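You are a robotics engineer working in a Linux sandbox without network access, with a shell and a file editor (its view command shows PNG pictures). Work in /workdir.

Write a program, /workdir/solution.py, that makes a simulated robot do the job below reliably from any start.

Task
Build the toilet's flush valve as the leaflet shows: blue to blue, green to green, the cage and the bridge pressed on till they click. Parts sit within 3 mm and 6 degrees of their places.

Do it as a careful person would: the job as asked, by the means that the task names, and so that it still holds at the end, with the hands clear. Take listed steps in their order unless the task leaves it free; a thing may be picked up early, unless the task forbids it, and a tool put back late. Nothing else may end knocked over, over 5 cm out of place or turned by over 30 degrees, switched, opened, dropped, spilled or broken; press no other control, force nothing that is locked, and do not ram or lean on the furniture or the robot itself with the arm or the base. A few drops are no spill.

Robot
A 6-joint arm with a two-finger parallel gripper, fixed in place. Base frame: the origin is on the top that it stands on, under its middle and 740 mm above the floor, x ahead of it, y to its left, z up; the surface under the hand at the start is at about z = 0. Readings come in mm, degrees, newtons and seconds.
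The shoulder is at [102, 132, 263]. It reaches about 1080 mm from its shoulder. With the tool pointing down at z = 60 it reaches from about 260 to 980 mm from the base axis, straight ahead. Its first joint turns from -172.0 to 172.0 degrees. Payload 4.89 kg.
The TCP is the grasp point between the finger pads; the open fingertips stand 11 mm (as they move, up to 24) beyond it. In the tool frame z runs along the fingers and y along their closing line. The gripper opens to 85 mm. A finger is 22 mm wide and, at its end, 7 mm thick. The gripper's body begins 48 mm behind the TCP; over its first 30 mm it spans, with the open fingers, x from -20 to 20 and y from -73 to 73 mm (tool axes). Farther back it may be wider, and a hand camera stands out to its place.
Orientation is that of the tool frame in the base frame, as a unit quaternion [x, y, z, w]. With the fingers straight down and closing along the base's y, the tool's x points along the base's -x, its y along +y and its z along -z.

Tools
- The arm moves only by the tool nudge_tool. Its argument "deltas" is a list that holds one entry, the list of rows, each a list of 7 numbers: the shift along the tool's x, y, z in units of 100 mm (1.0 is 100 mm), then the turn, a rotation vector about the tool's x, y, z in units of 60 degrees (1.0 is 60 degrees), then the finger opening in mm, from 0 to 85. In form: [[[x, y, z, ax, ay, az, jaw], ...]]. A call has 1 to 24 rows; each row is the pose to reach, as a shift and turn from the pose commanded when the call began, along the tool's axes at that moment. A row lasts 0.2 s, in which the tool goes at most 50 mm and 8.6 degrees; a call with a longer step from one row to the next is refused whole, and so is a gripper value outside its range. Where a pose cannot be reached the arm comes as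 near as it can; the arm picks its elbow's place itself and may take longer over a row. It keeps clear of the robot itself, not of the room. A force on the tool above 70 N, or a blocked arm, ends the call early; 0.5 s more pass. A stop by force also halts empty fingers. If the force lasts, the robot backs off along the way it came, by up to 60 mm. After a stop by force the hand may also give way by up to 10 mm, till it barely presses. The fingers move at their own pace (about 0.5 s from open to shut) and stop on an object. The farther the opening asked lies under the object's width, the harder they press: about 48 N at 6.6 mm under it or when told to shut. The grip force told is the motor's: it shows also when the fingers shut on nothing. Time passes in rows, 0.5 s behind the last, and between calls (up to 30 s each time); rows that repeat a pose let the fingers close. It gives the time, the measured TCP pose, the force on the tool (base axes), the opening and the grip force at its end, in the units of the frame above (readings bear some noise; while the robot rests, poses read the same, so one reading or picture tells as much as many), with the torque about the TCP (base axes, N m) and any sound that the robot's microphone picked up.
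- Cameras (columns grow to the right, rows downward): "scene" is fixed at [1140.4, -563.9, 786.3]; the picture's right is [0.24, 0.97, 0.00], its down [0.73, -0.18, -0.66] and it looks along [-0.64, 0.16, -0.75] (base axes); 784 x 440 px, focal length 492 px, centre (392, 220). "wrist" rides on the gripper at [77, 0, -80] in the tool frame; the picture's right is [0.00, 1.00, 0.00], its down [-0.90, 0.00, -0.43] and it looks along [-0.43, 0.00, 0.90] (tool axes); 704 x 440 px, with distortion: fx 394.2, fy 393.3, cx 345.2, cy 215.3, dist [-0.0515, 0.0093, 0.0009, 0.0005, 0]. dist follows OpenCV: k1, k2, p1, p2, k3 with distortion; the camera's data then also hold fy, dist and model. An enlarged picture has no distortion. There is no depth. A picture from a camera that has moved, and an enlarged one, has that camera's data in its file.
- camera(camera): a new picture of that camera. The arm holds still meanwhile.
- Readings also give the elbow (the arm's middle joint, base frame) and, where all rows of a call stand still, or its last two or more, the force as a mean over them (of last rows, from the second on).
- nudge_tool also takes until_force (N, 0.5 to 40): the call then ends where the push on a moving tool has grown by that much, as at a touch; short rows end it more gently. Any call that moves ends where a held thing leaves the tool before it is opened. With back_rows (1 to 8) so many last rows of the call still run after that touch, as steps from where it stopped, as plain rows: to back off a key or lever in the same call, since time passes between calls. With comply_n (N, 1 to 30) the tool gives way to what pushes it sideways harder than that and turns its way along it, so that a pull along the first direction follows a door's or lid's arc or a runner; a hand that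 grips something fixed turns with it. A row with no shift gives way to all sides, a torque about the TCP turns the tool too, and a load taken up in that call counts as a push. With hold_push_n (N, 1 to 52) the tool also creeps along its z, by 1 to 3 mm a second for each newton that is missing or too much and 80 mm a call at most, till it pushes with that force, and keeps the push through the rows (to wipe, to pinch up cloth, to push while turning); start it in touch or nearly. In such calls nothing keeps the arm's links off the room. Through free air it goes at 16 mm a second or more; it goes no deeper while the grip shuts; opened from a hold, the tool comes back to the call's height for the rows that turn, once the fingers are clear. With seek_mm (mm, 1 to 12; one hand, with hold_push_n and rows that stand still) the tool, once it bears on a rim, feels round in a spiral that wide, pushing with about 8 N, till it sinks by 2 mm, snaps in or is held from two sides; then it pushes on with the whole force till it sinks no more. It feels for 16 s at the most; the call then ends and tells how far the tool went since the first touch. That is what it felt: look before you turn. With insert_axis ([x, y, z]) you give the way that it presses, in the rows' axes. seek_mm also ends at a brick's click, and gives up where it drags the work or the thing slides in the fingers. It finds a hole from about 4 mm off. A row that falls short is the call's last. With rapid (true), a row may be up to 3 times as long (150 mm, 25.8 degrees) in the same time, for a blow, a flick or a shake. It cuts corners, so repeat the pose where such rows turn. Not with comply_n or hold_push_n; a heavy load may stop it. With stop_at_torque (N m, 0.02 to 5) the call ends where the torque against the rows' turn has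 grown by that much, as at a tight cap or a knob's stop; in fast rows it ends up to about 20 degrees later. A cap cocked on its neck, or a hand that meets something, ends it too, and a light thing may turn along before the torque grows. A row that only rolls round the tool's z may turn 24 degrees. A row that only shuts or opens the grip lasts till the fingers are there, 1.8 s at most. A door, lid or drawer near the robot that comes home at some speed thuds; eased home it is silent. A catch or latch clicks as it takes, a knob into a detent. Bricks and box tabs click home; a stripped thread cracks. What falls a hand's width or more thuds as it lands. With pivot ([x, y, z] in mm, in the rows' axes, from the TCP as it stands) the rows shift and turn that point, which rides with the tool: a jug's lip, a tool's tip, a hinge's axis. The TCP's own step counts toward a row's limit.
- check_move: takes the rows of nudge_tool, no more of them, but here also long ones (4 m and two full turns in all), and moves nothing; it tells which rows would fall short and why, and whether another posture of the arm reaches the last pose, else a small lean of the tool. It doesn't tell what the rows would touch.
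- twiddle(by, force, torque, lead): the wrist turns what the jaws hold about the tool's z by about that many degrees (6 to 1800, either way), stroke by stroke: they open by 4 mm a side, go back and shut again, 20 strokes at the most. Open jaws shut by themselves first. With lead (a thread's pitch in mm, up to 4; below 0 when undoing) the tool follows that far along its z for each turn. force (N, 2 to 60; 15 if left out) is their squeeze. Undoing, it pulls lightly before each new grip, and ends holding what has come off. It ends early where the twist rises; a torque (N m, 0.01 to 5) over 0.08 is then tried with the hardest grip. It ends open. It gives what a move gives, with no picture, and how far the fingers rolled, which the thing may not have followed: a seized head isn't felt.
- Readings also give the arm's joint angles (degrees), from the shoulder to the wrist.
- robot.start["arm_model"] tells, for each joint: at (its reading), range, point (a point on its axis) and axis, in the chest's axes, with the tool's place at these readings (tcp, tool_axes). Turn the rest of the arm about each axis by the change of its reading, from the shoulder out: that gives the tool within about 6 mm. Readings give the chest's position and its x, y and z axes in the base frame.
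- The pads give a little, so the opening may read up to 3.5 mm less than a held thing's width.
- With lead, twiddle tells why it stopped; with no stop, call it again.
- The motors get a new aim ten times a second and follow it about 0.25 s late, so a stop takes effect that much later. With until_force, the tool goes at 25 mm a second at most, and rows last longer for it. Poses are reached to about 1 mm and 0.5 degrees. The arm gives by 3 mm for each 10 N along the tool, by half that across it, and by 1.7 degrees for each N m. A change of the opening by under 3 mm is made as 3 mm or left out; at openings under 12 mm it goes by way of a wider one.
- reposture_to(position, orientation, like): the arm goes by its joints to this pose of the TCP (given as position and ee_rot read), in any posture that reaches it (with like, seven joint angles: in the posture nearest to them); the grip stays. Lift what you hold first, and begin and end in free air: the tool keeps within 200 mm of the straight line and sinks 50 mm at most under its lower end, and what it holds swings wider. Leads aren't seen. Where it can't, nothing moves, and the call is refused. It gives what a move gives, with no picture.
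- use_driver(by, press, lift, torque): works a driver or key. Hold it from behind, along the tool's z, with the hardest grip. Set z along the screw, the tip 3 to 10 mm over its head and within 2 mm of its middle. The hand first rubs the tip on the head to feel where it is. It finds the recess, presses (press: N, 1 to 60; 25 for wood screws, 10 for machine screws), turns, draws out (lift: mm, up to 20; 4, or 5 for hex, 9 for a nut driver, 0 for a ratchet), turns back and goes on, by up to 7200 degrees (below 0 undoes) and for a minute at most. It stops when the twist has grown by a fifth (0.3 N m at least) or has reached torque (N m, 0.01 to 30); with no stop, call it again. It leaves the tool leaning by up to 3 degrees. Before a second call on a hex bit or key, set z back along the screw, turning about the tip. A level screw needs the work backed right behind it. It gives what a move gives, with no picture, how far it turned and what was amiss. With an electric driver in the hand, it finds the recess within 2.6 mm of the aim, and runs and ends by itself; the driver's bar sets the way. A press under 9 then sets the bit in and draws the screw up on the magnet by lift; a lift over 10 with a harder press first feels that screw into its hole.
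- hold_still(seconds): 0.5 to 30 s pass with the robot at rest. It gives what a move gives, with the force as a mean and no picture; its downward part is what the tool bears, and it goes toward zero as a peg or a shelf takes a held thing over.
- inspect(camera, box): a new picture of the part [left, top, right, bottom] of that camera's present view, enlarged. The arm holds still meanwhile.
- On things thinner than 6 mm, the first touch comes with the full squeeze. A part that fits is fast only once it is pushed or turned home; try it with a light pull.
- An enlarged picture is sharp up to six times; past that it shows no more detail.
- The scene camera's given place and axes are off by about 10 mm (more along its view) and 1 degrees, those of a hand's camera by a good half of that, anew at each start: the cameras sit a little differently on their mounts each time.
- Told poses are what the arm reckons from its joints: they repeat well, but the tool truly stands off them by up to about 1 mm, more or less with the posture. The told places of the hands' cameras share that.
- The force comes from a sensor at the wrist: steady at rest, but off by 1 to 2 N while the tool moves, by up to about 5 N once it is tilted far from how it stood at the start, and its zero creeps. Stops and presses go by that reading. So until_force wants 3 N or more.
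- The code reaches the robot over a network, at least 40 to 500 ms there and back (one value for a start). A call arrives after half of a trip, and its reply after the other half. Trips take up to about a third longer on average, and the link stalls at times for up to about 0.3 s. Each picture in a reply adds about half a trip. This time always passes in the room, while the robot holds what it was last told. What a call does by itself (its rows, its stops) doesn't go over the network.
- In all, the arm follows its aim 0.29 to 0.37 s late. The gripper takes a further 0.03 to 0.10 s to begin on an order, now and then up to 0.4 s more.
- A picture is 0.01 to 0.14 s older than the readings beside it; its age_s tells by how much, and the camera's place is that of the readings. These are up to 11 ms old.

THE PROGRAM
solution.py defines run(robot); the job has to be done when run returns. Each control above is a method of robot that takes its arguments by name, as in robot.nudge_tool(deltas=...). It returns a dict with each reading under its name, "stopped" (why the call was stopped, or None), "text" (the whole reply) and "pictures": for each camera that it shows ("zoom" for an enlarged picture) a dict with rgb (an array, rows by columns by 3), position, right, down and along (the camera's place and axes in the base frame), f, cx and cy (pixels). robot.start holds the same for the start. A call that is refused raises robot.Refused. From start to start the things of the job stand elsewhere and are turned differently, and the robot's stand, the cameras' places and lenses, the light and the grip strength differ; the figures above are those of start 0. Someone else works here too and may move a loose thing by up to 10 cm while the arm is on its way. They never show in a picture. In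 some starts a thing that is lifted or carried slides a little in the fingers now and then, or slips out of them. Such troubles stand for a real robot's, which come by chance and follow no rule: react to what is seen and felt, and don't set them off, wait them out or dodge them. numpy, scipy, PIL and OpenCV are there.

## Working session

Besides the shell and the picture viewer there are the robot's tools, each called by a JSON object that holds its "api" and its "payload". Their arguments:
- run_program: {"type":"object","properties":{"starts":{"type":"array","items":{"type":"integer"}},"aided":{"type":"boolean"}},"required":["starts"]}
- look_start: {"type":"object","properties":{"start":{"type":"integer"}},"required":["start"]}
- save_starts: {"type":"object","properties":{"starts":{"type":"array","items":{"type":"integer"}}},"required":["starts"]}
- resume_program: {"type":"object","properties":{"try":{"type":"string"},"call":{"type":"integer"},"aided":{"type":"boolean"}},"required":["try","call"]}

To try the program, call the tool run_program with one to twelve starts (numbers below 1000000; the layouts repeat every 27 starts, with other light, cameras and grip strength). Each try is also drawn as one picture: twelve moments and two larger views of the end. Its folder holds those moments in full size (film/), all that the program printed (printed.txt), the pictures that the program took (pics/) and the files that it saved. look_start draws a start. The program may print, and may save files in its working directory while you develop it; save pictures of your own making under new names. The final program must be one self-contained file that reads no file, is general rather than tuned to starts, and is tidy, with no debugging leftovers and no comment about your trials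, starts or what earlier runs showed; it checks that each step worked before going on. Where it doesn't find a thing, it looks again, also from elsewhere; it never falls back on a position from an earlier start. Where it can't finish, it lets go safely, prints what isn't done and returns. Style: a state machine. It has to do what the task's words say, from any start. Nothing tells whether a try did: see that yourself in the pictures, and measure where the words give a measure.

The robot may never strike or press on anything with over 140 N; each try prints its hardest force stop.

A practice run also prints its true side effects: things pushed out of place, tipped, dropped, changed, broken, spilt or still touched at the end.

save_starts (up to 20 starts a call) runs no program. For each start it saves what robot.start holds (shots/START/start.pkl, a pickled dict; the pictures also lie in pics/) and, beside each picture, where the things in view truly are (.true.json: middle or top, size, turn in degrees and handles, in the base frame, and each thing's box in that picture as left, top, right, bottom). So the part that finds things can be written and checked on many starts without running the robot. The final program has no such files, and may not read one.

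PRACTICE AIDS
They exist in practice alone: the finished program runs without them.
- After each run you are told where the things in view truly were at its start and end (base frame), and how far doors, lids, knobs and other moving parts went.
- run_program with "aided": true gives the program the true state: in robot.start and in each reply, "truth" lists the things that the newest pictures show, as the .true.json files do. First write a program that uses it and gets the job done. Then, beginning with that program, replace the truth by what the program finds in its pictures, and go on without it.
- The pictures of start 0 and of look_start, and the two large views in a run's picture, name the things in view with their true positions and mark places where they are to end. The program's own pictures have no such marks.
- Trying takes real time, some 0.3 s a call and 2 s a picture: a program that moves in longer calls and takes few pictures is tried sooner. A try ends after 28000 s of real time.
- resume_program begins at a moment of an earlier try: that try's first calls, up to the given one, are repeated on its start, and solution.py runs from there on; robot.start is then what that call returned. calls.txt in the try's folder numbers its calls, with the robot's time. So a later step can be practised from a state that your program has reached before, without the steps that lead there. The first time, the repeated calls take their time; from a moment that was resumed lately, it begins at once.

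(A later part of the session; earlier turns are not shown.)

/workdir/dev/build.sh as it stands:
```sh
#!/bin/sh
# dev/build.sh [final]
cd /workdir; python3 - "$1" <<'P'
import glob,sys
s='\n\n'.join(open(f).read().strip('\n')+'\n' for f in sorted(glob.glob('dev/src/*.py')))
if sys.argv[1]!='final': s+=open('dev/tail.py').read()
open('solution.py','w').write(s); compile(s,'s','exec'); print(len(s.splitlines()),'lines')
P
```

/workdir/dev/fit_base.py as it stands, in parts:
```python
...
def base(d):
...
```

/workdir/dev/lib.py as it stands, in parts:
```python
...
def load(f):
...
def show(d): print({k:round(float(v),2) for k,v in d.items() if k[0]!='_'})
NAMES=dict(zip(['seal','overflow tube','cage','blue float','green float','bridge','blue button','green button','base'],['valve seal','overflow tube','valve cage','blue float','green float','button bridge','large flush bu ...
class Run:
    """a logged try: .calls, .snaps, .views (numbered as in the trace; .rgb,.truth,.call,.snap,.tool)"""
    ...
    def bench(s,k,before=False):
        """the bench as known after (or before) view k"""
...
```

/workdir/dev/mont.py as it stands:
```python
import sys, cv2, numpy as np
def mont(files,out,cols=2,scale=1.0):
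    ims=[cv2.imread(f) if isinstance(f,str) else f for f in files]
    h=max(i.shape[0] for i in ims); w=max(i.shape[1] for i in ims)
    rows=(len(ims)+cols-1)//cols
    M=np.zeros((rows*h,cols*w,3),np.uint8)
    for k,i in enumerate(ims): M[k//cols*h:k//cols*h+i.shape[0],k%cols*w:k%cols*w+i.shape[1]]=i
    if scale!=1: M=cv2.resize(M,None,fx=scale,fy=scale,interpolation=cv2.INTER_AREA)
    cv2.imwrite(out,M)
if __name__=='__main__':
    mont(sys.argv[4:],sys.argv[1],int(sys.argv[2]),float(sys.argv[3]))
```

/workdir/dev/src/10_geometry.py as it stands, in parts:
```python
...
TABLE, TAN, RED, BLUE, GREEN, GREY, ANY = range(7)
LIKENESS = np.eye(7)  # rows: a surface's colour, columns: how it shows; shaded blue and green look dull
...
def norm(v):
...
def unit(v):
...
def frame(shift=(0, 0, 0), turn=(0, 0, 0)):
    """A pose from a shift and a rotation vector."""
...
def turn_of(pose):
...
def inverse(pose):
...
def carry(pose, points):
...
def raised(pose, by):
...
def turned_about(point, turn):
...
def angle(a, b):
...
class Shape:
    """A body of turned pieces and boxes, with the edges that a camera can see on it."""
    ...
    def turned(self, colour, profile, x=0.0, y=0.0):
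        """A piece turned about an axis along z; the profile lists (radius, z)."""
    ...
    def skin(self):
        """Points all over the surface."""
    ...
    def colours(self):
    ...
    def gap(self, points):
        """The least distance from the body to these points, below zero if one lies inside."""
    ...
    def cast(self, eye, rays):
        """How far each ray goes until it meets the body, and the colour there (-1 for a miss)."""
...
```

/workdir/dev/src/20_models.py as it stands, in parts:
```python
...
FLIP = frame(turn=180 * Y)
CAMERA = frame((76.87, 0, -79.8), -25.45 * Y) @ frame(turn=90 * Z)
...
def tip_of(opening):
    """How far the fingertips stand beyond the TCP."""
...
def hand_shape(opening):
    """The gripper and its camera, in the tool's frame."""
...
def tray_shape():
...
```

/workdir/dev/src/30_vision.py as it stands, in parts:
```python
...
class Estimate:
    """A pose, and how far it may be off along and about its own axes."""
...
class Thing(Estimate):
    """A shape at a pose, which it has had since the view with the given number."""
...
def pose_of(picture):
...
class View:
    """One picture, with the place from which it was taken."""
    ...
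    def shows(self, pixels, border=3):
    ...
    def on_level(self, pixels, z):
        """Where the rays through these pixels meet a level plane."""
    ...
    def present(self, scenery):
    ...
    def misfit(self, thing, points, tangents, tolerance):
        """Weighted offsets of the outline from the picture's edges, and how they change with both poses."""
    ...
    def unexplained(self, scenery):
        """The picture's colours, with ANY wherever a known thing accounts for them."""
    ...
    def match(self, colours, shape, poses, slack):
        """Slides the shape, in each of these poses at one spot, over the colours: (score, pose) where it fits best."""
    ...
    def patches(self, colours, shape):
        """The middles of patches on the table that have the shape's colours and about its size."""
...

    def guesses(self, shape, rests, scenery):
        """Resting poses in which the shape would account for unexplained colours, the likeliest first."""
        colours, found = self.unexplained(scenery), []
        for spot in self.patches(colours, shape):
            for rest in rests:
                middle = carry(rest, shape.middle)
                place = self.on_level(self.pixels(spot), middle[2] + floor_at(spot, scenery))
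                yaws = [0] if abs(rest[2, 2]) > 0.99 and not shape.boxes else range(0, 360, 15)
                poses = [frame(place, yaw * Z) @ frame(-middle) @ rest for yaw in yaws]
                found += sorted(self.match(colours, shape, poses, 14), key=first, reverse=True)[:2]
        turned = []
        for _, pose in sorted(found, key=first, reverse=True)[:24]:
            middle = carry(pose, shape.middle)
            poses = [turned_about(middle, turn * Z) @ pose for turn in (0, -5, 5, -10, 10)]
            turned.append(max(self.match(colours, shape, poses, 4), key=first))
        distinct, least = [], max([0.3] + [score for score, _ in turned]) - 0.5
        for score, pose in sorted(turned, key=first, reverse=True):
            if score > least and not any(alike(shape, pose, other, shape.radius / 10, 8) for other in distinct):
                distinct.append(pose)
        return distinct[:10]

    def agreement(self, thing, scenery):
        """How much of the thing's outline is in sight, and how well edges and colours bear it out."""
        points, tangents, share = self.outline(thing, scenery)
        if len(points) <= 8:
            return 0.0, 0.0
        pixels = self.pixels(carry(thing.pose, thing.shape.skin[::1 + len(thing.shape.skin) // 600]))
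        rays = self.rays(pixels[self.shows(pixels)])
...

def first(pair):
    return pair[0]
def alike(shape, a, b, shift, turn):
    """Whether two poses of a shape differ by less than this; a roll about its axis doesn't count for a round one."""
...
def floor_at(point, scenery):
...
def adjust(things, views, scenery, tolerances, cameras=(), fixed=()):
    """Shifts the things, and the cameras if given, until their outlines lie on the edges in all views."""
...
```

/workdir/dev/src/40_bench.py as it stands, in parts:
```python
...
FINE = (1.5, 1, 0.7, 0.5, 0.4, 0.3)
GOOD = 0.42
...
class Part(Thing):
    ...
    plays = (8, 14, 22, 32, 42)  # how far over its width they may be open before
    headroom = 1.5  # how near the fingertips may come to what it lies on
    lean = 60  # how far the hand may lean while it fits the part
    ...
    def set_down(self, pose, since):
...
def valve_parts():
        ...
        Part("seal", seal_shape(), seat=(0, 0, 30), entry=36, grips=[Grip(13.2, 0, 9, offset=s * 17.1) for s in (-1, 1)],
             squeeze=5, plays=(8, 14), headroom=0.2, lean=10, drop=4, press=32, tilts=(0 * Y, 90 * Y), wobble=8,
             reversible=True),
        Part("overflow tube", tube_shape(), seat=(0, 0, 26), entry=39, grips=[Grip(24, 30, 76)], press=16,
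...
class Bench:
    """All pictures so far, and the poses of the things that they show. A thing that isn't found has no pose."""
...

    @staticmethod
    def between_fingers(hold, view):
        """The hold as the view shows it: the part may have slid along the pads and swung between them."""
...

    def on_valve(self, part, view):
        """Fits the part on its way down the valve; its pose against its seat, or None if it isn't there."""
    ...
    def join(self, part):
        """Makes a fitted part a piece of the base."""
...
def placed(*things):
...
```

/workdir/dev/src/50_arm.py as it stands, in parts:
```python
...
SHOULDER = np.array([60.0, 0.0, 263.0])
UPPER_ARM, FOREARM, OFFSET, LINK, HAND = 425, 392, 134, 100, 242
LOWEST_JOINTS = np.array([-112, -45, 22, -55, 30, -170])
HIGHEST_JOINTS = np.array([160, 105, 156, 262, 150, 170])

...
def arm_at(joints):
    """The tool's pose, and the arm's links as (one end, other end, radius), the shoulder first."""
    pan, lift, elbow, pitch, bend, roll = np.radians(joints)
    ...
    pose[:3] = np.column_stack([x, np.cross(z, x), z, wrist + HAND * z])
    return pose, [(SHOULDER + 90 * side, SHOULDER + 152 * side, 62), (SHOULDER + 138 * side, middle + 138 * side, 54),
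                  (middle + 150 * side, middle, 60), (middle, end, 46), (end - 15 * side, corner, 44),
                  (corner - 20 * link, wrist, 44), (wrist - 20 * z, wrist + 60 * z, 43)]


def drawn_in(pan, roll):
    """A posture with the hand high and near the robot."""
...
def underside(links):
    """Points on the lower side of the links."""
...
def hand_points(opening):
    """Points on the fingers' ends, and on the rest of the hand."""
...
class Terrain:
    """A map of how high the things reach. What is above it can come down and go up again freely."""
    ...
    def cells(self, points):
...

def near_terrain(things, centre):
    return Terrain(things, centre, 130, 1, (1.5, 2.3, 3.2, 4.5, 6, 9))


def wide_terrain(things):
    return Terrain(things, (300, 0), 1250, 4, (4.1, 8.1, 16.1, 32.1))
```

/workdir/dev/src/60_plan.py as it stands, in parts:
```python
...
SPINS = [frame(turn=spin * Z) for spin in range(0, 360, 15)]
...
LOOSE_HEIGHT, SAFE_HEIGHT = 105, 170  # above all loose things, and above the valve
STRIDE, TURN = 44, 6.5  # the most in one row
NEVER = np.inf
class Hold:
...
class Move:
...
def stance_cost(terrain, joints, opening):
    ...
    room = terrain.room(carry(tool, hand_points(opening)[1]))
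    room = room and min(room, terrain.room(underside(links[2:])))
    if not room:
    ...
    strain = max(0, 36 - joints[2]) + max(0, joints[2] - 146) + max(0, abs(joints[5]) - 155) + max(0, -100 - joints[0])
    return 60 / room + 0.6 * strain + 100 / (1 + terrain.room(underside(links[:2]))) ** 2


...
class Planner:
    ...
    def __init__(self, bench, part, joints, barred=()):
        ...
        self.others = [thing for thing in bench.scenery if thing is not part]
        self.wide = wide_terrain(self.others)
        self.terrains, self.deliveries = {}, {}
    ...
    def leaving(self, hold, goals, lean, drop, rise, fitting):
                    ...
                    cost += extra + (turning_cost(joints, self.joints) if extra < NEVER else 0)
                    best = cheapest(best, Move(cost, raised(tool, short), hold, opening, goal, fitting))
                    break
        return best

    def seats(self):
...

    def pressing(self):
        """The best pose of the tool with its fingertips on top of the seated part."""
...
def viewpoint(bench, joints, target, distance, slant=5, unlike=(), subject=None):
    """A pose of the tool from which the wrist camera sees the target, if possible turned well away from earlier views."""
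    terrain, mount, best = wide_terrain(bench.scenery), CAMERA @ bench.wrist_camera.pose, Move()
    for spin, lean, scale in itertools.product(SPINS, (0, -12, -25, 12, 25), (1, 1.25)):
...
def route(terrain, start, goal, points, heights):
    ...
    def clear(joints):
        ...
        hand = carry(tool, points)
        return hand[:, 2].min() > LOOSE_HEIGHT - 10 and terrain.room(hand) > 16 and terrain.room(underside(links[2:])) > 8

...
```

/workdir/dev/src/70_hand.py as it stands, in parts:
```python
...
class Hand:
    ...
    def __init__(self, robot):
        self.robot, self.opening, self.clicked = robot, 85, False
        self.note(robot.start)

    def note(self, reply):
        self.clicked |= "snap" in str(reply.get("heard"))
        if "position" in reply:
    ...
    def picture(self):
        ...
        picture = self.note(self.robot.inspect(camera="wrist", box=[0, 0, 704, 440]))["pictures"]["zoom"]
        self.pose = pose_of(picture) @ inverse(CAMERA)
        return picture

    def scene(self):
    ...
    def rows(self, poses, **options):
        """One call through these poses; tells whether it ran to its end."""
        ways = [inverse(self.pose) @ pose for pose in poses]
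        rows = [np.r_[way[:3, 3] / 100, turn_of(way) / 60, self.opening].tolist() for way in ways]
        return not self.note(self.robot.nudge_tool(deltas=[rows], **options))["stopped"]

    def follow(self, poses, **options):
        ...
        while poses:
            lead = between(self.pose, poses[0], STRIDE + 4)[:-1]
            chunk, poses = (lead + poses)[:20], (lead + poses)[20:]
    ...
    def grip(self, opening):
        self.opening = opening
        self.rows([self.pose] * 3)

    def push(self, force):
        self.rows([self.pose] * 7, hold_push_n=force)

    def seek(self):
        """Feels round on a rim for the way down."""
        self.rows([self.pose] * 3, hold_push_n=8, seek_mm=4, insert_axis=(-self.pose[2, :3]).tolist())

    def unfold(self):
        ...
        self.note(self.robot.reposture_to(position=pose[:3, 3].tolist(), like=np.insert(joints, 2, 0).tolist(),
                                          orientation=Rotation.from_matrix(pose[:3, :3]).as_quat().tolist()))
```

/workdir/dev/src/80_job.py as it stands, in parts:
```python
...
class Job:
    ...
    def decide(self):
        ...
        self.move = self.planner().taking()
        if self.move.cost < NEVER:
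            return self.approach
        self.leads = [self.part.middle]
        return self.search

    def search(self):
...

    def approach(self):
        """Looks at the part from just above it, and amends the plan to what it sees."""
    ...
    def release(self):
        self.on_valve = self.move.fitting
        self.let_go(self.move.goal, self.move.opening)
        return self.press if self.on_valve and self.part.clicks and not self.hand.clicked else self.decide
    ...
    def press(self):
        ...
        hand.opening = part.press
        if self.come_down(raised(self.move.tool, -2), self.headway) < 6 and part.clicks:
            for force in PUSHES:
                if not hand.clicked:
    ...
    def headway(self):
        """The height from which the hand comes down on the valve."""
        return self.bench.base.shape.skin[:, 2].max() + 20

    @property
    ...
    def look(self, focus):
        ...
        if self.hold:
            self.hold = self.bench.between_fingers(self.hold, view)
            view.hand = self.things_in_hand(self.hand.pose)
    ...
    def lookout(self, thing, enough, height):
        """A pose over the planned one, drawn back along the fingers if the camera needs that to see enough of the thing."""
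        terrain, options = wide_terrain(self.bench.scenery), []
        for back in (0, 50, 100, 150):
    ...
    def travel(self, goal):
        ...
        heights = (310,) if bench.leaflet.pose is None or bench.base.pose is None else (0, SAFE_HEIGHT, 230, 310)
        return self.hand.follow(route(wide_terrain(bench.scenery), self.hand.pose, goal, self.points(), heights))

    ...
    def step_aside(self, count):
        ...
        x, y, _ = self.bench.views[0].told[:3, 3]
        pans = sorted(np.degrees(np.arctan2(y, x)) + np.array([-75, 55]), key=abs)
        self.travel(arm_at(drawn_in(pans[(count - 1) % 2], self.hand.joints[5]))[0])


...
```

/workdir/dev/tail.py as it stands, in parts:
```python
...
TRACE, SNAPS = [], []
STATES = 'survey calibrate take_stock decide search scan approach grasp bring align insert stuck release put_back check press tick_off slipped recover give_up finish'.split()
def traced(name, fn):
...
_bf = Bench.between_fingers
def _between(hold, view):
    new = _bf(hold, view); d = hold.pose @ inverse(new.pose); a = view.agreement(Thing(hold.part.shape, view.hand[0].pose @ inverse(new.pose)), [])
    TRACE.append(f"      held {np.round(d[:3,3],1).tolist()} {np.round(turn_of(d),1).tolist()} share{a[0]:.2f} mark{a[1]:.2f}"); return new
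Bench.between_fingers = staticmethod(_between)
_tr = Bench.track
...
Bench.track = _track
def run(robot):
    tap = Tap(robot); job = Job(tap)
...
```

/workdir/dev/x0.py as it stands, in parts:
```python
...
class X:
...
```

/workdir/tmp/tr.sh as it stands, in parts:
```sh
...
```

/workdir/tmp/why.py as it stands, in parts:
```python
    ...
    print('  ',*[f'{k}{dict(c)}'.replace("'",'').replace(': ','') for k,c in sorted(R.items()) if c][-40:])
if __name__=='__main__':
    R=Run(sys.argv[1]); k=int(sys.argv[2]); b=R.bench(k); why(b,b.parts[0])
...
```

View /workdir/tmp/o.png

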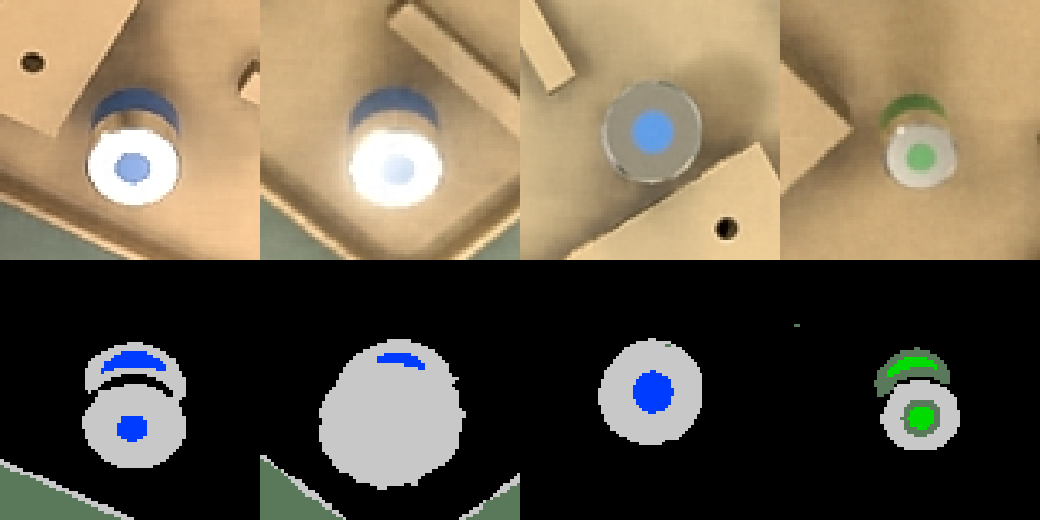

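```bash
cd /workdir; cat > tmp/e.py <<'E'
exec(open('/workdir/dev/sub.py').read())
sub('50',("LOWEST_JOINTS = np.array([-112,","LOWEST_JOINTS = np.array([-106,"),
("""    return pose, [(SHOULDER + 90 * side, SHOULDER + 152 * side, 62), (SHOULDER + 138 * side, middle + 138 * side, 54),
                  (middle + 150 * side, middle, 60), (middle, end, 46), (end - 15 * side, corner, 44),
                  (corner - 20 * link, wrist, 44), (wrist - 20 * z, wrist + 60 * z, 43)]
""","""    return pose, [(SHOULDER + 138 * side, middle + 138 * side, 54), (middle + 150 * side, middle, 60), (middle, end, 46),
                  (end - 15 * side, corner, 44), (corner - 20 * link, wrist, 44), (wrist - 20 * z, wrist + 60 * z, 43)]
"""),
("the arm's links as (one end, other end, radius), the shoulder first.","the arm's links as (one end, other end, radius), the upper arm first."),
("UPPER_ARM, FOREARM, OFFSET, LINK, HAND = 425, 392, 134, 100, 242\n","UPPER_ARM, FOREARM, OFFSET, LINK, HAND = 425, 392, 134, 100, 242\nHOUSING = Shape().turned(ANY, [(60, 0), (60, 219)])  # of the shoulder; it swings out sideways\n"),
("""def near_terrain(things, centre):
    return Terrain(things, centre, 130, 1, (1.5, 2.3, 3.2, 4.5, 6, 9))


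def wide_terrain(things):
    return Terrain(things, (300, 0), 1250, 4, (4.1, 8.1, 16.1, 32.1))
""","""def near_terrain(things, centre):
    return Terrain(things, centre, 130, 1, (1.5, 2.3, 3.2, 4.5, 6, 9))


class Surroundings(Terrain):
    \"\"\"The map of the whole bench, and the room that the shoulder has as the arm pans away from the base.\"\"\"

    def __init__(self, bench, without=None):
        super().__init__([thing for thing in bench.scenery if thing is not without], (300, 0), 1250, 4, (4.1, 8.1, 16.1, 32.1))
        self.pans, tall = np.arange(-120, 170, 3), np.zeros((1, 3))
        if bench.leaflet.pose is not None:
            tall = carry(bench.leaflet.pose, bench.leaflet.shape.skin[::5])
            tall = tall[(tall[:, 2] > 170) & (norm(tall - SHOULDER) < 300)]
        gaps = [HOUSING.gap(carry(inverse(frame(SHOULDER, pan * Z) @ frame(turn=-90 * X)), tall)) for pan in self.pans]
        x, y, _ = (bench.views[0].told[:3, 3] if bench.base.pose is None else bench.base.middle) - SHOULDER
        home = np.abs(self.pans - np.degrees(np.arctan2(y, x))).argmin()
        self.gaps = np.array([min(gaps[min(home, k):max(home, k) + 1] + [50]) for k in range(len(gaps))])

    def shoulder_room(self, pan):
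        return np.interp(pan, self.pans, self.gaps)
"""))
sub('60',("room = room and min(room, terrain.room(underside(links[2:])))","room = room and min(room, terrain.room(underside(links[1:])))"),
("    return 60 / room + 0.6 * strain + 100 / (1 + terrain.room(underside(links[:2]))) ** 2\n","    brushing = 2 * max(0, 20 - terrain.shoulder_room(joints[0])) + 60 / (1 + terrain.room(underside(links[:1]))) ** 2\n    return 60 / room + 0.6 * strain + brushing\n"),
("self.wide = wide_terrain(self.others)","self.wide = Surroundings(bench, part)"),
("terrain, mount, best = wide_terrain(bench.scenery),","terrain, mount, best = Surroundings(bench),"),
("terrain.room(underside(links[2:])) > 8","terrain.room(underside(links[1:])) > 8"),
("""                    best = cheapest(best, Move(cost, raised(tool, short), hold, opening, goal, fitting))
                    break
""","""                    best = cheapest(best, Move(cost, raised(tool, short), hold, opening, goal, fitting))
                    if joints is None or extra < NEVER:
                        break
"""))
sub('80',("terrain, options = wide_terrain(self.bench.scenery), []","terrain, options = Surroundings(self.bench), []"),
("route(wide_terrain(bench.scenery),","route(Surroundings(bench),"),
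("        return self.bench.base.shape.skin[:, 2].max() + 20\n","        top = self.bench.base.shape.skin[:, 2].max()\n        return 20 + (max(top, self.part.seat[2] + self.part.height + 10) if self.on_valve else top)\n"),
("self.hold = self.bench.between_fingers(self.hold, view)","self.hold = self.bench.between_fingers(self.hold, view)"),
("""        pans = sorted(np.degrees(np.arctan2(y, x)) + np.array([-75, 55]), key=abs)
        self.travel(arm_at(drawn_in(pans[(count - 1) % 2], self.hand.joints[5]))[0])
""","""        toward, terrain = np.degrees(np.arctan2(y, x)), Surroundings(self.bench)
        wanted = sorted((toward - 75, toward + 55), key=abs)[(count - 1) % 2]
        pan = min(terrain.pans, key=lambda pan: abs(pan - wanted) + 10 * max(0, 30 - terrain.shoulder_room(pan)))
        self.travel(arm_at(drawn_in(pan, self.hand.joints[5]))[0])
"""))
sub('40',("    headroom = 1.5  #","    sway = (4, 1)  # how far it may slide along the pads, and tip across them\n    headroom = 1.5  #"),
("squeeze=5, plays=(8, 14), headroom=0.2, lean=10, drop=4, press=32, tilts=(0 * Y, 90 * Y), wobble=8,\n             reversible=True),","squeeze=5, plays=(8, 14), sway=(1, 6), headroom=0.2, lean=10, drop=4, press=32, tilts=(0 * Y, 90 * Y),\n             wobble=8, reversible=True),"),
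(("    @staticmethod\n    def between_fingers","    def on_valve"),'''    def between_fingers(self, hold, view):
        """The hold as the view shows it: the part may have slid along the pads and swung between them."""
        (hand, held), view.hand = view.hand, view.hand[:1]
        tool, expected, (slide, tip) = hand.pose, held.pose, hold.part.sway
        across, closing = np.abs(hold.pose[:3, :2].T)
        held.doubt = np.r_[np.maximum(slide * (1 - closing), 0.5), np.maximum(1 + 6 * closing, tip * across)]
        held.doubt[5] *= bool(held.shape.boxes)
        pads, best, valve = carry(tool, (tip_of(hold.width) - 10) * Z), (GOOD - 0.1, expected), placed(self.base)
        for down, swing in itertools.product(range(0, 3 * slide, 5), (0, -9, 9, -18, 18)):
            held.pose = frame(-down * Z) @ turned_about(pads, swing * tool[:3, 1]) @ expected
            adjust([held], [view], valve, (3, 2.5, 2, 2) + FINE + FINE[-2:])
            change = inverse(expected) @ held.pose
            rating = view.agreement(held, valve)[1] - 0.004 * norm(change[:3, 3]) - 0.002 * norm(turn_of(change))
            best = max(best, (rating, held.pose), key=first)
        return Hold(hold.part, inverse(best[1]) @ tool, hold.width)

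'''))
sub('30',(("        pixels = self.pixels(carry(thing.pose, thing.shape.skin[::1 + len","def first(pair)"),'''        pixels = self.pixels(carry(thing.pose, thing.shape.skin[::1 + len(thing.shape.skin) // 500]))
        pixels = np.vstack([pixels, pixels + 0.5 * (pixels - pixels.mean(0))])
        pixels = pixels[self.shows(pixels)]
        rays, seen = self.rays(pixels), self.colours[tuple(np.round(pixels).astype(int).T[::-1])]
        depth, expected = self.cast([thing], rays)
        behind, known = self.cast([other for other in self.present(scenery) if other is not thing], rays)
        weight = (depth < behind + 2) * (expected >= 0) * np.where(expected < GREY, 3, expected == GREY)
        colour = (weight @ LIKENESS[expected, seen] + 1) / (weight.sum() + 1)
        beside = (expected < 0) & (known != seen) & (known != ANY)
        spill = (beside & np.isin(seen, thing.shape.colours) & np.isin(seen, (RED, BLUE, GREEN))).sum() / (beside.sum() + 1)
        return share, self.misfit(thing, points, tangents, 0.3)[-1] * (0.5 + 0.5 * colour) * min(1, 1.15 - spill)


'''))
sub('70',("""        self.note(robot.start)

""","""        self.note(robot.start)
        self.aim = self.pose  # the pose last commanded, from which the rows count

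"""),
("""        self.pose = pose_of(picture) @ inverse(CAMERA)
""","""        self.pose = pose_of(picture) @ inverse(CAMERA)
        self.reckon(self.aim)
"""),
("""        ways = [inverse(self.pose) @ pose for pose in poses]
""","""        ways = [inverse(self.aim) @ pose for pose in poses]
"""),
("""        return not self.note(self.robot.nudge_tool(deltas=[rows], **options))["stopped"]
""","""        stopped = self.note(self.robot.nudge_tool(deltas=[rows], **options))["stopped"]
        self.reckon(self.pose if stopped or "hold_push_n" in options else poses[-1])
        return not stopped

    def reckon(self, aim):
        \"\"\"Draws the commanded pose a little toward the measured one, or all the way if the arm fell short.\"\"\"
        miss = inverse(aim) @ self.pose
        close = norm(miss[:3, 3]) < 4 and norm(turn_of(miss)) < 2
        self.aim = aim @ frame(0.25 * miss[:3, 3], 0.25 * turn_of(miss)) if close else self.pose
"""),
("lead = between(self.pose, poses[0], STRIDE + 4)[:-1]","lead = between(self.aim, poses[0], STRIDE + 4)[:-1]"),
("self.rows([self.pose] * 3)","self.rows([self.aim] * 3)"),("self.rows([self.pose] * 7,","self.rows([self.aim] * 7,"),("self.rows([self.pose] * 3, hold","self.rows([self.aim] * 3, hold"),
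("""as_quat().tolist()))
""","""as_quat().tolist()))
        self.aim = self.pose
"""))
E
python3 tmp/e.py; grep -n "wide_terrain" dev/src/*.py dev/*.py tmp/t8.py tmp/why.py; cat dev/sub.py; python3 - <<'E'
import re
s=open('/workdir/dev/tail.py').read()
s=s.replace("def _between(hold, view):\n    new = _bf(hold, view)","def _between(self, hold, view):\n    new = _bf(self, hold, view)").replace("staticmethod(_between)","_between").replace("@ inverse(new.pose)), [])","@ inverse(new.pose)), placed(self.base))")
open('/workdir/dev/tail.py','w').write(s)
E
cat > tmp/held2.py <<'E'
exec(open('/workdir/dev/lib.py').read())
for s in map(int,sys.argv[2:]):
    R=Run(f'016_start{s}'); out=[]; hold=None
    for i,x in enumerate(R.snaps):
        name=list(x['parts'])[0] if x['parts'] else ''
        if name!=sys.argv[1]: continue
        if x['state']=='bring': hold=x['hold']
        if x['state']!='align' or x['hold'] is None: continue
        v=R.views[x['view']]; b=R.bench(x['view']); p=b.parts[0]; w=p.grips[0].width
        v.hand=[Thing(hand_shape(round(w)),v.tool),Thing(p.shape,v.tool@inverse(hold))]; h=b.between_fingers(Hold(p,hold,w),v); hold=h.pose; pose=v.tool@inverse(hold); t=v.truth[NAMES[name]]
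        out.append(f"{np.round(carry(pose,p.shape.middle)-t['centre'],1).tolist()}t{angle(pose[:3,2],Z):.0f}/{t['tilt']}")
    print(s,*out)
E
python3 tmp/held2.py seal 0 1 3 4 6 8 10 11
```

```text
dev/x4.py:9:    def go(goal): h.follow(route(wide_terrain([]),h.pose,goal,np.zeros((1,3)),(200,)))
def sub(p,*pairs):
    p=p if '/' in p else __import__('glob').glob('/workdir/dev/src/'+p+'*')[0]
    s=open(p).read()
    for a,b in pairs:
        if isinstance(a,tuple):
            i=s.index(a[0]); j=s.index(a[1],i+1) if a[1] else len(s); s=s[:i]+b+s[j:]
        else:
            assert s.count(a)==1,(a,s.count(a)); s=s.replace(a,b)
    open(p,'w').write(s)
0 [-0.4, -0.3, -0.1]t5/6 [-0.1, 0.4, 0.1]t1/2
1 [0.5, -0.0, -0.7]t3/0 [0.9, 0.1, 0.1]t1/2
3 [-1.2, 1.5, -1.4]t2/0 [-0.4, 1.0, -0.1]t1/2
4 [0.3, -1.9, 1.8]t7/12 [-0.4, -1.3, 1.9]t8/8 [1.1, 0.5, -1.0]t9/9 [-0.2, -0.3, -0.1]t3/4
6 [-0.2, 0.6, -1.1]t1/0 [0.2, 2.0, 0.3]t1/1
8 [-1.2, 0.7, -0.2]t2/0 [-0.7, 0.5, 0.0]t1/1
10 [-0.5, 0.0, -0.3]t4/5 [0.7, -0.3, -0.1]t3/3 [0.4, 0.7, -0.3]t9/9 [1.0, 0.5, -0.2]t5/5
11 [0.0, -1.3, -1.2]t2/0 [0.0, -1.0, -1.3]t0/2
```

```bash
cd /workdir; cat > tmp/e.py <<'E'
exec(open('/workdir/dev/sub.py').read())
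sub('30',(("    def guesses(self","    def agreement("),'''    def guesses(self, shape, rests, scenery):
        """Resting poses in which the shape would account for unexplained colours: the likeliest, and one for each patch."""
        colours, found, leaders = self.unexplained(scenery), [], []
        for spot in self.patches(colours, shape):
            here = []
            for rest in rests:
                middle = carry(rest, shape.middle)
                place = self.on_level(self.pixels(spot), middle[2] + floor_at(spot, scenery))
                yaws = [0] if abs(rest[2, 2]) > 0.99 and not shape.boxes else range(0, 360, 15)
                poses = [frame(place, yaw * Z) @ frame(-middle) @ rest for yaw in yaws]
                here += sorted(self.match(colours, shape, poses, 14), key=first, reverse=True)[:2]
            found, leaders = found + here, leaders + [max(here, key=first)]
        turned = []
        for _, pose in sorted(found, key=first, reverse=True)[:24]:
            middle = carry(pose, shape.middle)
            poses = [turned_about(middle, turn * Z) @ pose for turn in (0, -5, 5, -10, 10)]
            turned.append(max(self.match(colours, shape, poses, 4), key=first))
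        distinct, least = [], max([0.3] + [score for score, _ in turned]) - 0.5
        for options, floor, most in ((turned, least, 10), (leaders, -0.1, 15)):
            for score, pose in sorted(options, key=first, reverse=True):
                new = not any(alike(shape, pose, other, shape.radius / 10, 8) for other in distinct)
                distinct += [pose] * (new and score > floor and len(distinct) < most)
        return distinct

'''))
E
python3 tmp/e.py; cat > tmp/rnd.py <<'E'
exec(open('/workdir/dev/lib.py').read())
def scenario(seed):
    rng=np.random.default_rng(seed); s=rng.choice([0,1,2,3,4,6,7,8,10,11,13,16]); i=seed%8
    if s not in RUNS: RUNS[s]=Run(f'016_start{s}')
    R=RUNS[s]; b=R.bench(5)
    if b.parts[6].pose is None or s==0: b.parts[6].pose=frame(np.array(R.views[5].truth['large flush button']['centre'])-b.parts[6].shape.middle)
    for p in b.parts[:i]: b.join(p)
    p=b.parts[0]; home=p.middle; others=[t for t in b.scenery if t is not p]; T=None
    for _ in range(300):
        near=rng.random()<.4; c=b.base.middle if near else home; a=rng.uniform(0,6.3); spot=(c+rng.uniform(40,170 if near else 100)*np.array([np.cos(a),np.sin(a),0]))*(1,1,0)
        rest=p.rests[rng.choice([0,0,1,1,1,min(2,len(p.tilts)-1)] if i!=1 else [0,1,1])]
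        if i==0 and rng.random()<.85: rest=p.rests[0]
        f=floor_at(spot,others); pose=frame(spot+f*Z,rng.uniform(0,360)*Z)@frame(-carry(rest,p.shape.middle)*(1,1,0))@rest
        T=near_terrain(others,spot)
        def free(pose):
            P=carry(pose,p.shape.skin); h=T.maps[0][T.cells(P)]; return (P[:,2]>h-.3).all() and abs(floor_at(carry(pose,p.shape.middle),others)-f)<.1
        if not free(pose): continue
        if rng.random()<.4:
            a=rng.uniform(0,6.3); st=frame((np.cos(a),np.sin(a),0))
            for _ in range(50):
                if free(st@pose): pose=st@pose
                else: pose=st@pose; break
        p.pose=pose; return s,b,p,near
RUNS={}
if __name__=='__main__':
    for seed in range(int(sys.argv[1]),int(sys.argv[2]),int(sys.argv[3])):
        s,b,p,near=scenario(seed); t0=time.time(); P=Planner(b,p,np.array([-50,0,100,100,90,0.])); m=P.taking()
        d=P.deliveries.get(m.hold)
        print(seed,s,p.name.replace(' ','_'),'near' if near else 'home',f"r{norm(p.middle[:2]-(60,0)):.0f} tilt{angle(p.pose[:3,2],Z):.0f} {time.time()-t0:.0f}s cost {m.cost:.0f}",'' if not d else f"{lean_of(m.tool):.0f}>{lean_of(d.tool):.0f}{'' if d.fitting else 'P' if d.goal[2,2]>.5 else 'L'}",flush=True)
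E
(timeout 560 python3 tmp/rnd.py 0 240 2 > tmp/a.txt 2>&1 & timeout 560 python3 tmp/rnd.py 1 240 2 > tmp/b.txt 2>&1; wait); cat tmp/a.txt tmp/b.txt | wc -l; grep -h "inf\|Error" tmp/a.txt tmp/b.txt
```

```text
48
8 10 seal home r196 tilt0 4s cost inf 
64 7 seal home r428 tilt90 5s cost inf bash:  5854 Killed                     timeout 560 python3 tmp/rnd.py 1 240 2 > tmp/b.txt 2>&1
```

```bash
cd /workdir; cat > tmp/mk.py <<'E'
exec(open('/workdir/dev/lib.py').read())
for s in [0,1,2,3,4,6,7,8,10,11,13,16]:
    R=Run(f'016_start{s}'); b=R.bench(5)
    if b.parts[6].pose is None or s==0: b.parts[6].pose=frame(np.array(R.views[5].truth['large flush button']['centre'])-b.parts[6].shape.middle)
    V=[dict(told=v.told,f=v.f,centre=v.centre,size=v.size,colours=v.colours,wrist=bool(v.hand)) for v in b.views]
    pickle.dump((V,R.cam.pose,R.scam.pose,b.base.pose,b.leaflet.pose,[(t.pose,len(t.shape.drums)>0) for t in b.trays],[p.pose for p in b.parts]),open(f'tmp/lb{s}.pkl','wb'))
E
python3 tmp/mk.py; cat >> dev/lib.py <<'E'
PARTS=None
def light_bench(s):
    global PARTS
    V,cam,scam,base,leaf,trays,poses=pickle.load(open(f'/workdir/tmp/lb{s}.pkl','rb')); b=Bench(); b.wrist_camera.pose,b.scene_camera.pose,b.base.pose,b.leaflet.pose,b.settled=cam,scam,base,leaf,True
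    PARTS=PARTS or b.parts; b.parts=list(PARTS)
    for k,d in enumerate(V):
        v=View.__new__(View); vars(v).update(d,camera=b.wrist_camera if d['wrist'] else b.scene_camera,number=k,hand=[],slip=Estimate(np.eye(4))); b.views.append(v)
    for t,(P,body) in zip(b.trays,trays): t.pose,t.shape=P,(with_body_holders if body else with_top_holders)(tray_shape())
    for p,P in zip(b.parts,poses): p.set_down(P,0)
    return b
E
python3 - <<'E'
s=open('/workdir/tmp/rnd.py').read()
i=s.index("    if s not in RUNS"); j=s.index("    for p in b.parts[:i]")
s=s[:i]+"    b=light_bench(s)\n"+s[j:]
s=s.replace("if not free(pose): continue","if not free(pose) or not 330<norm(spot-SHOULDER*X)<1000: continue").replace("for seed in range(int(sys.argv[1]),int(sys.argv[2]),int(sys.argv[3])):","for seed in eval(sys.argv[1]):")
open('/workdir/tmp/rnd.py','w').write(s)
E
(timeout 560 python3 tmp/rnd.py "range(0,120)" > tmp/a.txt 2>&1 & timeout 560 python3 tmp/rnd.py "range(120,240)" > tmp/b.txt 2>&1; wait); cat tmp/a.txt tmp/b.txt | wc -l; grep -h "inf\|Error" tmp/a.txt tmp/b.txt; cat tmp/a.txt tmp/b.txt | awk '$9>130 && $9!="inf"'
```

```text
112
37 1 bridge near r548 tilt90 1s cost inf 
128 10 seal home r338 tilt90 5s cost inf 
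7 16 green_button home r850 tilt90 6s cost 161 0>0L
14 1 blue_button home r943 tilt90 6s cost 165 18>80
15 16 green_button home r881 tilt90 1s cost 195 18>10L
22 11 blue_button near r569 tilt90 5s cost 158 21>15L
26 13 cage near r526 tilt90 22s cost 195 45>45L
31 7 green_button near r638 tilt180 8s cost 131 60>30L
32 13 seal home r413 tilt0 5s cost 155 45>45P
33 13 overflow_tube home r434 tilt100 6s cost 268 45>58
45 16 bridge home r582 tilt90 15s cost 164 0>0L
49 0 overflow_tube home r915 tilt100 6s cost 146 15>5L
125 6 bridge near r666 tilt90 53s cost 138 32>58
133 7 bridge near r533 tilt90 7s cost 168 0>0L
140 8 green_float home r434 tilt90 4s cost 152 35>58
143 16 green_button home r780 tilt90 10s cost 131 20>70
158 6 blue_button home r793 tilt180 9s cost 143 45>45L
159 13 green_button home r643 tilt90 14s cost 133 10>80
165 8 bridge near r790 tilt90 32s cost 142 32>58
```

```bash
cd /workdir; cat > tmp/e.py <<'E'
exec(open('/workdir/dev/sub.py').read())
sub('60',("    def pressing(self):",'''    def shoving(self):
        """The best way to push the part into the open with shut fingers: from the move's tool pose to its goal."""
        part, best, fingers = self.part, Move(), hand_points(0)[0]
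        skin, out = carry(part.pose, part.shape.skin), unit((part.middle - SHOULDER) * (1, 1, 0))
        without, with_ = self.near(part.middle), near_terrain(self.others + [part], part.middle)
        low, high = skin[:, 2].min(), skin[:, 2].max()
        footprint = np.c_[skin[::3, :2], np.full(len(skin[::3]), low + 3)]
        for spin, length, roll, lean in itertools.product(SPINS, (20, 35), SPINS[::6], (0, 20, 40)):
            way, end = spin[:3, 0], part.middle + length * spin[:3, 0]
            axes = frame(turn=lean * np.cross(out, Z)) @ spin @ roll @ FLIP
            cost = lean_cost(axes) + 30 - self.wide.room(footprint + length * way, 0.5) + 0.2 * abs(norm(end - SHOULDER) - 650)
            cost += 0.2 * max(0, 200 - norm(end - self.bench.base.middle))
            if cost > best.cost or not all(without.room(skin + 3 * Z + step * way, 0.5) for step in (8, 14, 20, length)):
                continue
            tips = carry(axes, fingers)
            tips, behind = tips - tips[:, 2].min() * Z, part.middle + (((skin - part.middle) @ way).min() - 4) * way
            behind = (behind - tips[tips[:, 2] < 8].mean(0) - np.ptp(tips[tips[:, 2] < 8] @ way) / 2 * way) * (1, 1, 0)
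            for z in np.arange(low + 2, high - 3.5, 1.5):
                start = tips + behind + z * Z
                if with_.room(start, 1) and all(without.room(start + step * way, 1) for step in range(5, length + 9, 5)):
                    tool = frame(start[0] - carry(axes, fingers[0])) @ axes
                    goal = frame((length + 4) * way) @ tool
                    cost += z - low + self.reach_cost(tool, 0, 60)[0] + self.reach_cost(goal, 0, 60)[0]
                    best = cheapest(best, Move(cost, tool, goal=goal))
                    break
        return best

    def pressing(self):'''))
sub('80',("""        if self.move.cost < NEVER:
            return self.approach
        self.leads = [self.part.middle]
        return self.search
""","""        return self.approach if self.move.cost < NEVER else self.shove
"""),
("    def approach(self):",'''    def shove(self):
        """Where the fingers have no room, looks again, and if need be pushes the part a little way into the open."""
        hand, part = self.hand, self.part
        if not self.travel(viewpoint(self.bench, hand.joints, part.middle, 280, unlike=self.bench.views[-1:])):
            part.pose = None
            return self.recover
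        self.look(part)
        if self.sought.pose is None or self.planner().taking().cost < NEVER:
            return self.decide
        self.move, hand.opening = self.planner().shoving(), 0
        if self.move.cost == NEVER or self.come_down(self.move.tool, LOOSE_HEIGHT) > 3:
            return self.recover
        hand.follow(between(self.move.tool, self.move.goal, 3), until_force=LIGHT / 2)
        part.set_down(frame((hand.pose - self.move.tool)[:3, 3] * (1, 1, 0)) @ part.pose, len(self.bench.views))
        self.rise_to(LOOSE_HEIGHT)
        return self.shove

    def approach(self):'''),
("""        self.on_valve = self.move.fitting
        self.let_go(""","""        \"\"\"Lets the part go, unless a look shows that the valve is no longer under it.\"\"\"
        if self.move.fitting:
            share, mark = self.picture().agreement(self.bench.base, self.bench.scenery)
            if share > 0.15 and mark < GOOD - 0.1 and self.visits["release"] < 4:
                self.rise_to(self.headway)
                return self.decide
        self.on_valve = self.move.fitting
        self.let_go("""),
("""        if self.come_down(raised(self.move.tool, -2), self.headway) < 6 and part.clicks:
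""","""        if self.come_down(raised(self.move.tool, -6), self.headway) < 12 and hand.touched and part.clicks:
"""))
sub('70',("self.robot, self.opening, self.clicked = robot, 85, False","self.robot, self.opening, self.clicked, self.touched = robot, 85, False, False"),
("""        stopped = self.note(self.robot.nudge_tool(deltas=[rows], **options))["stopped"]
        self.reckon(self.pose if stopped or "hold_push_n" in options else poses[-1])
        return not stopped
""","""        self.touched = bool(self.note(self.robot.nudge_tool(deltas=[rows], **options))["stopped"])
        self.reckon(self.pose if self.touched or "hold_push_n" in options else poses[-1])
        return not self.touched
"""))
sub('/workdir/dev/tail.py',("search scan approach","search scan shove approach"),
("def run(robot):","""_rel = Job.release
def _release(self):
    n = len(self.bench.views); r = _rel(self)
    if len(self.bench.views) > n: TRACE.append('      under share%.2f mark%.2f' % self.bench.views[n].agreement(self.bench.base, placed(self.bench.base)))
    return r
_release.__name__ = 'release'; Job.release = _release
def run(robot):"""))
E
python3 tmp/e.py; cat > tmp/sh.py <<'E'
__name__='x'; exec(open('/workdir/tmp/rnd.py').read())
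def go(b,p):
    for n in range(3):
        t0=time.time(); m=Planner(b,p,np.array([-50,0,100,100,90,0.])).shoving()
        if m.cost==NEVER: print('  no shove'); return
        d=(m.goal-m.tool)[:3,3]; t1=time.time(); p.pose=frame(d-4*unit(d))@p.pose
        c=Planner(b,p,np.array([-50,0,100,100,90,0.])).taking().cost
        print(f'  shove {d.round()} tip {carry(m.tool,tip_of(0)*Z).round()} lean{lean_of(m.tool):.0f} cost{m.cost:.0f} {t1-t0:.0f}s -> {c:.0f}')
        if c<NEVER: return
for seed in (37,128):
    s,b,p,_=scenario(seed); print(p.name,p.middle,b.base.middle); go(b,p)
R=Run('016_start1'); b=R.bench(34); print(b.parts[0].middle); go(b,b.parts[0])
b=light_bench(3)
for p in b.parts[:5]: b.join(p)
p=b.parts[0]
for yaw in (0,45,90):
    p.pose=frame((80,-640,0),yaw*Z)@p.rests[3]; t0=time.time(); P=Planner(b,p,np.array([-50,0,100,100,90,0.])); m=P.taking(); print('upside down',yaw,m.cost,time.time()-t0)
E
python3 tmp/sh.py
```

```text
bridge [  24.31 -546.68   19.01] [ 146.15 -540.73   63.  ]
  shove [-6. 23.  0.] tip [  46. -626.    2.] lean0 cost55 1s -> 126
seal [ 252.89 -277.54   28.  ] [ 228.66 -451.97   63.  ]
  shove [ 0. 39.  0.] tip [ 253. -306.   27.] lean0 cost108 0s -> inf
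  shove [12. 21.  0.] tip [ 235. -273.   22.] lean0 cost102 1s -> inf
  shove [12. 21.  0.] tip [ 245. -256.   22.] lean0 cost112 1s -> inf
[ 257.49 -882.2    12.99]
  shove [28. 28.  0.] tip [ 236. -906.   19.] lean20 cost94 0s -> 133
upside down 0 inf 17.63046646118164
upside down 45 inf 7.008716106414795
upside down 90 inf 7.19279670715332
```

```bash
cd /workdir; sh dev/build.sh
cat > tmp/sum.sh <<'E'
#!/bin/sh
for d in runs/$1_start*; do echo "== ${d#*start}: $(grep -v '^      ' $d/trace.txt | awk '{print $4}' | grep -v decide | sed 's/survey/Sv/;s/calibrate/Ca/;s/take_stock/Ts/;s/approach/a/;s/grasp/g/;s/bring/b/;s/align/l/;s/insert/i/;s/release/r/;s/check/c/;s/tick_off/|/;s/press/p/;s/search/S/' | tr '\n' ' ' | sed 's/a g b l l i r p c |/+/g;s/a g b l i r p c |/+/g;s/a g b l l i r c |/+/g;s/a g b l i r c |/+/g')"; grep "thud\|REFUSED\|LOST\|Error" $d/trace.txt | cut -c1-120 | head -5; done
E
chmod +x tmp/sum.sh
```

```text
1911 lines
```

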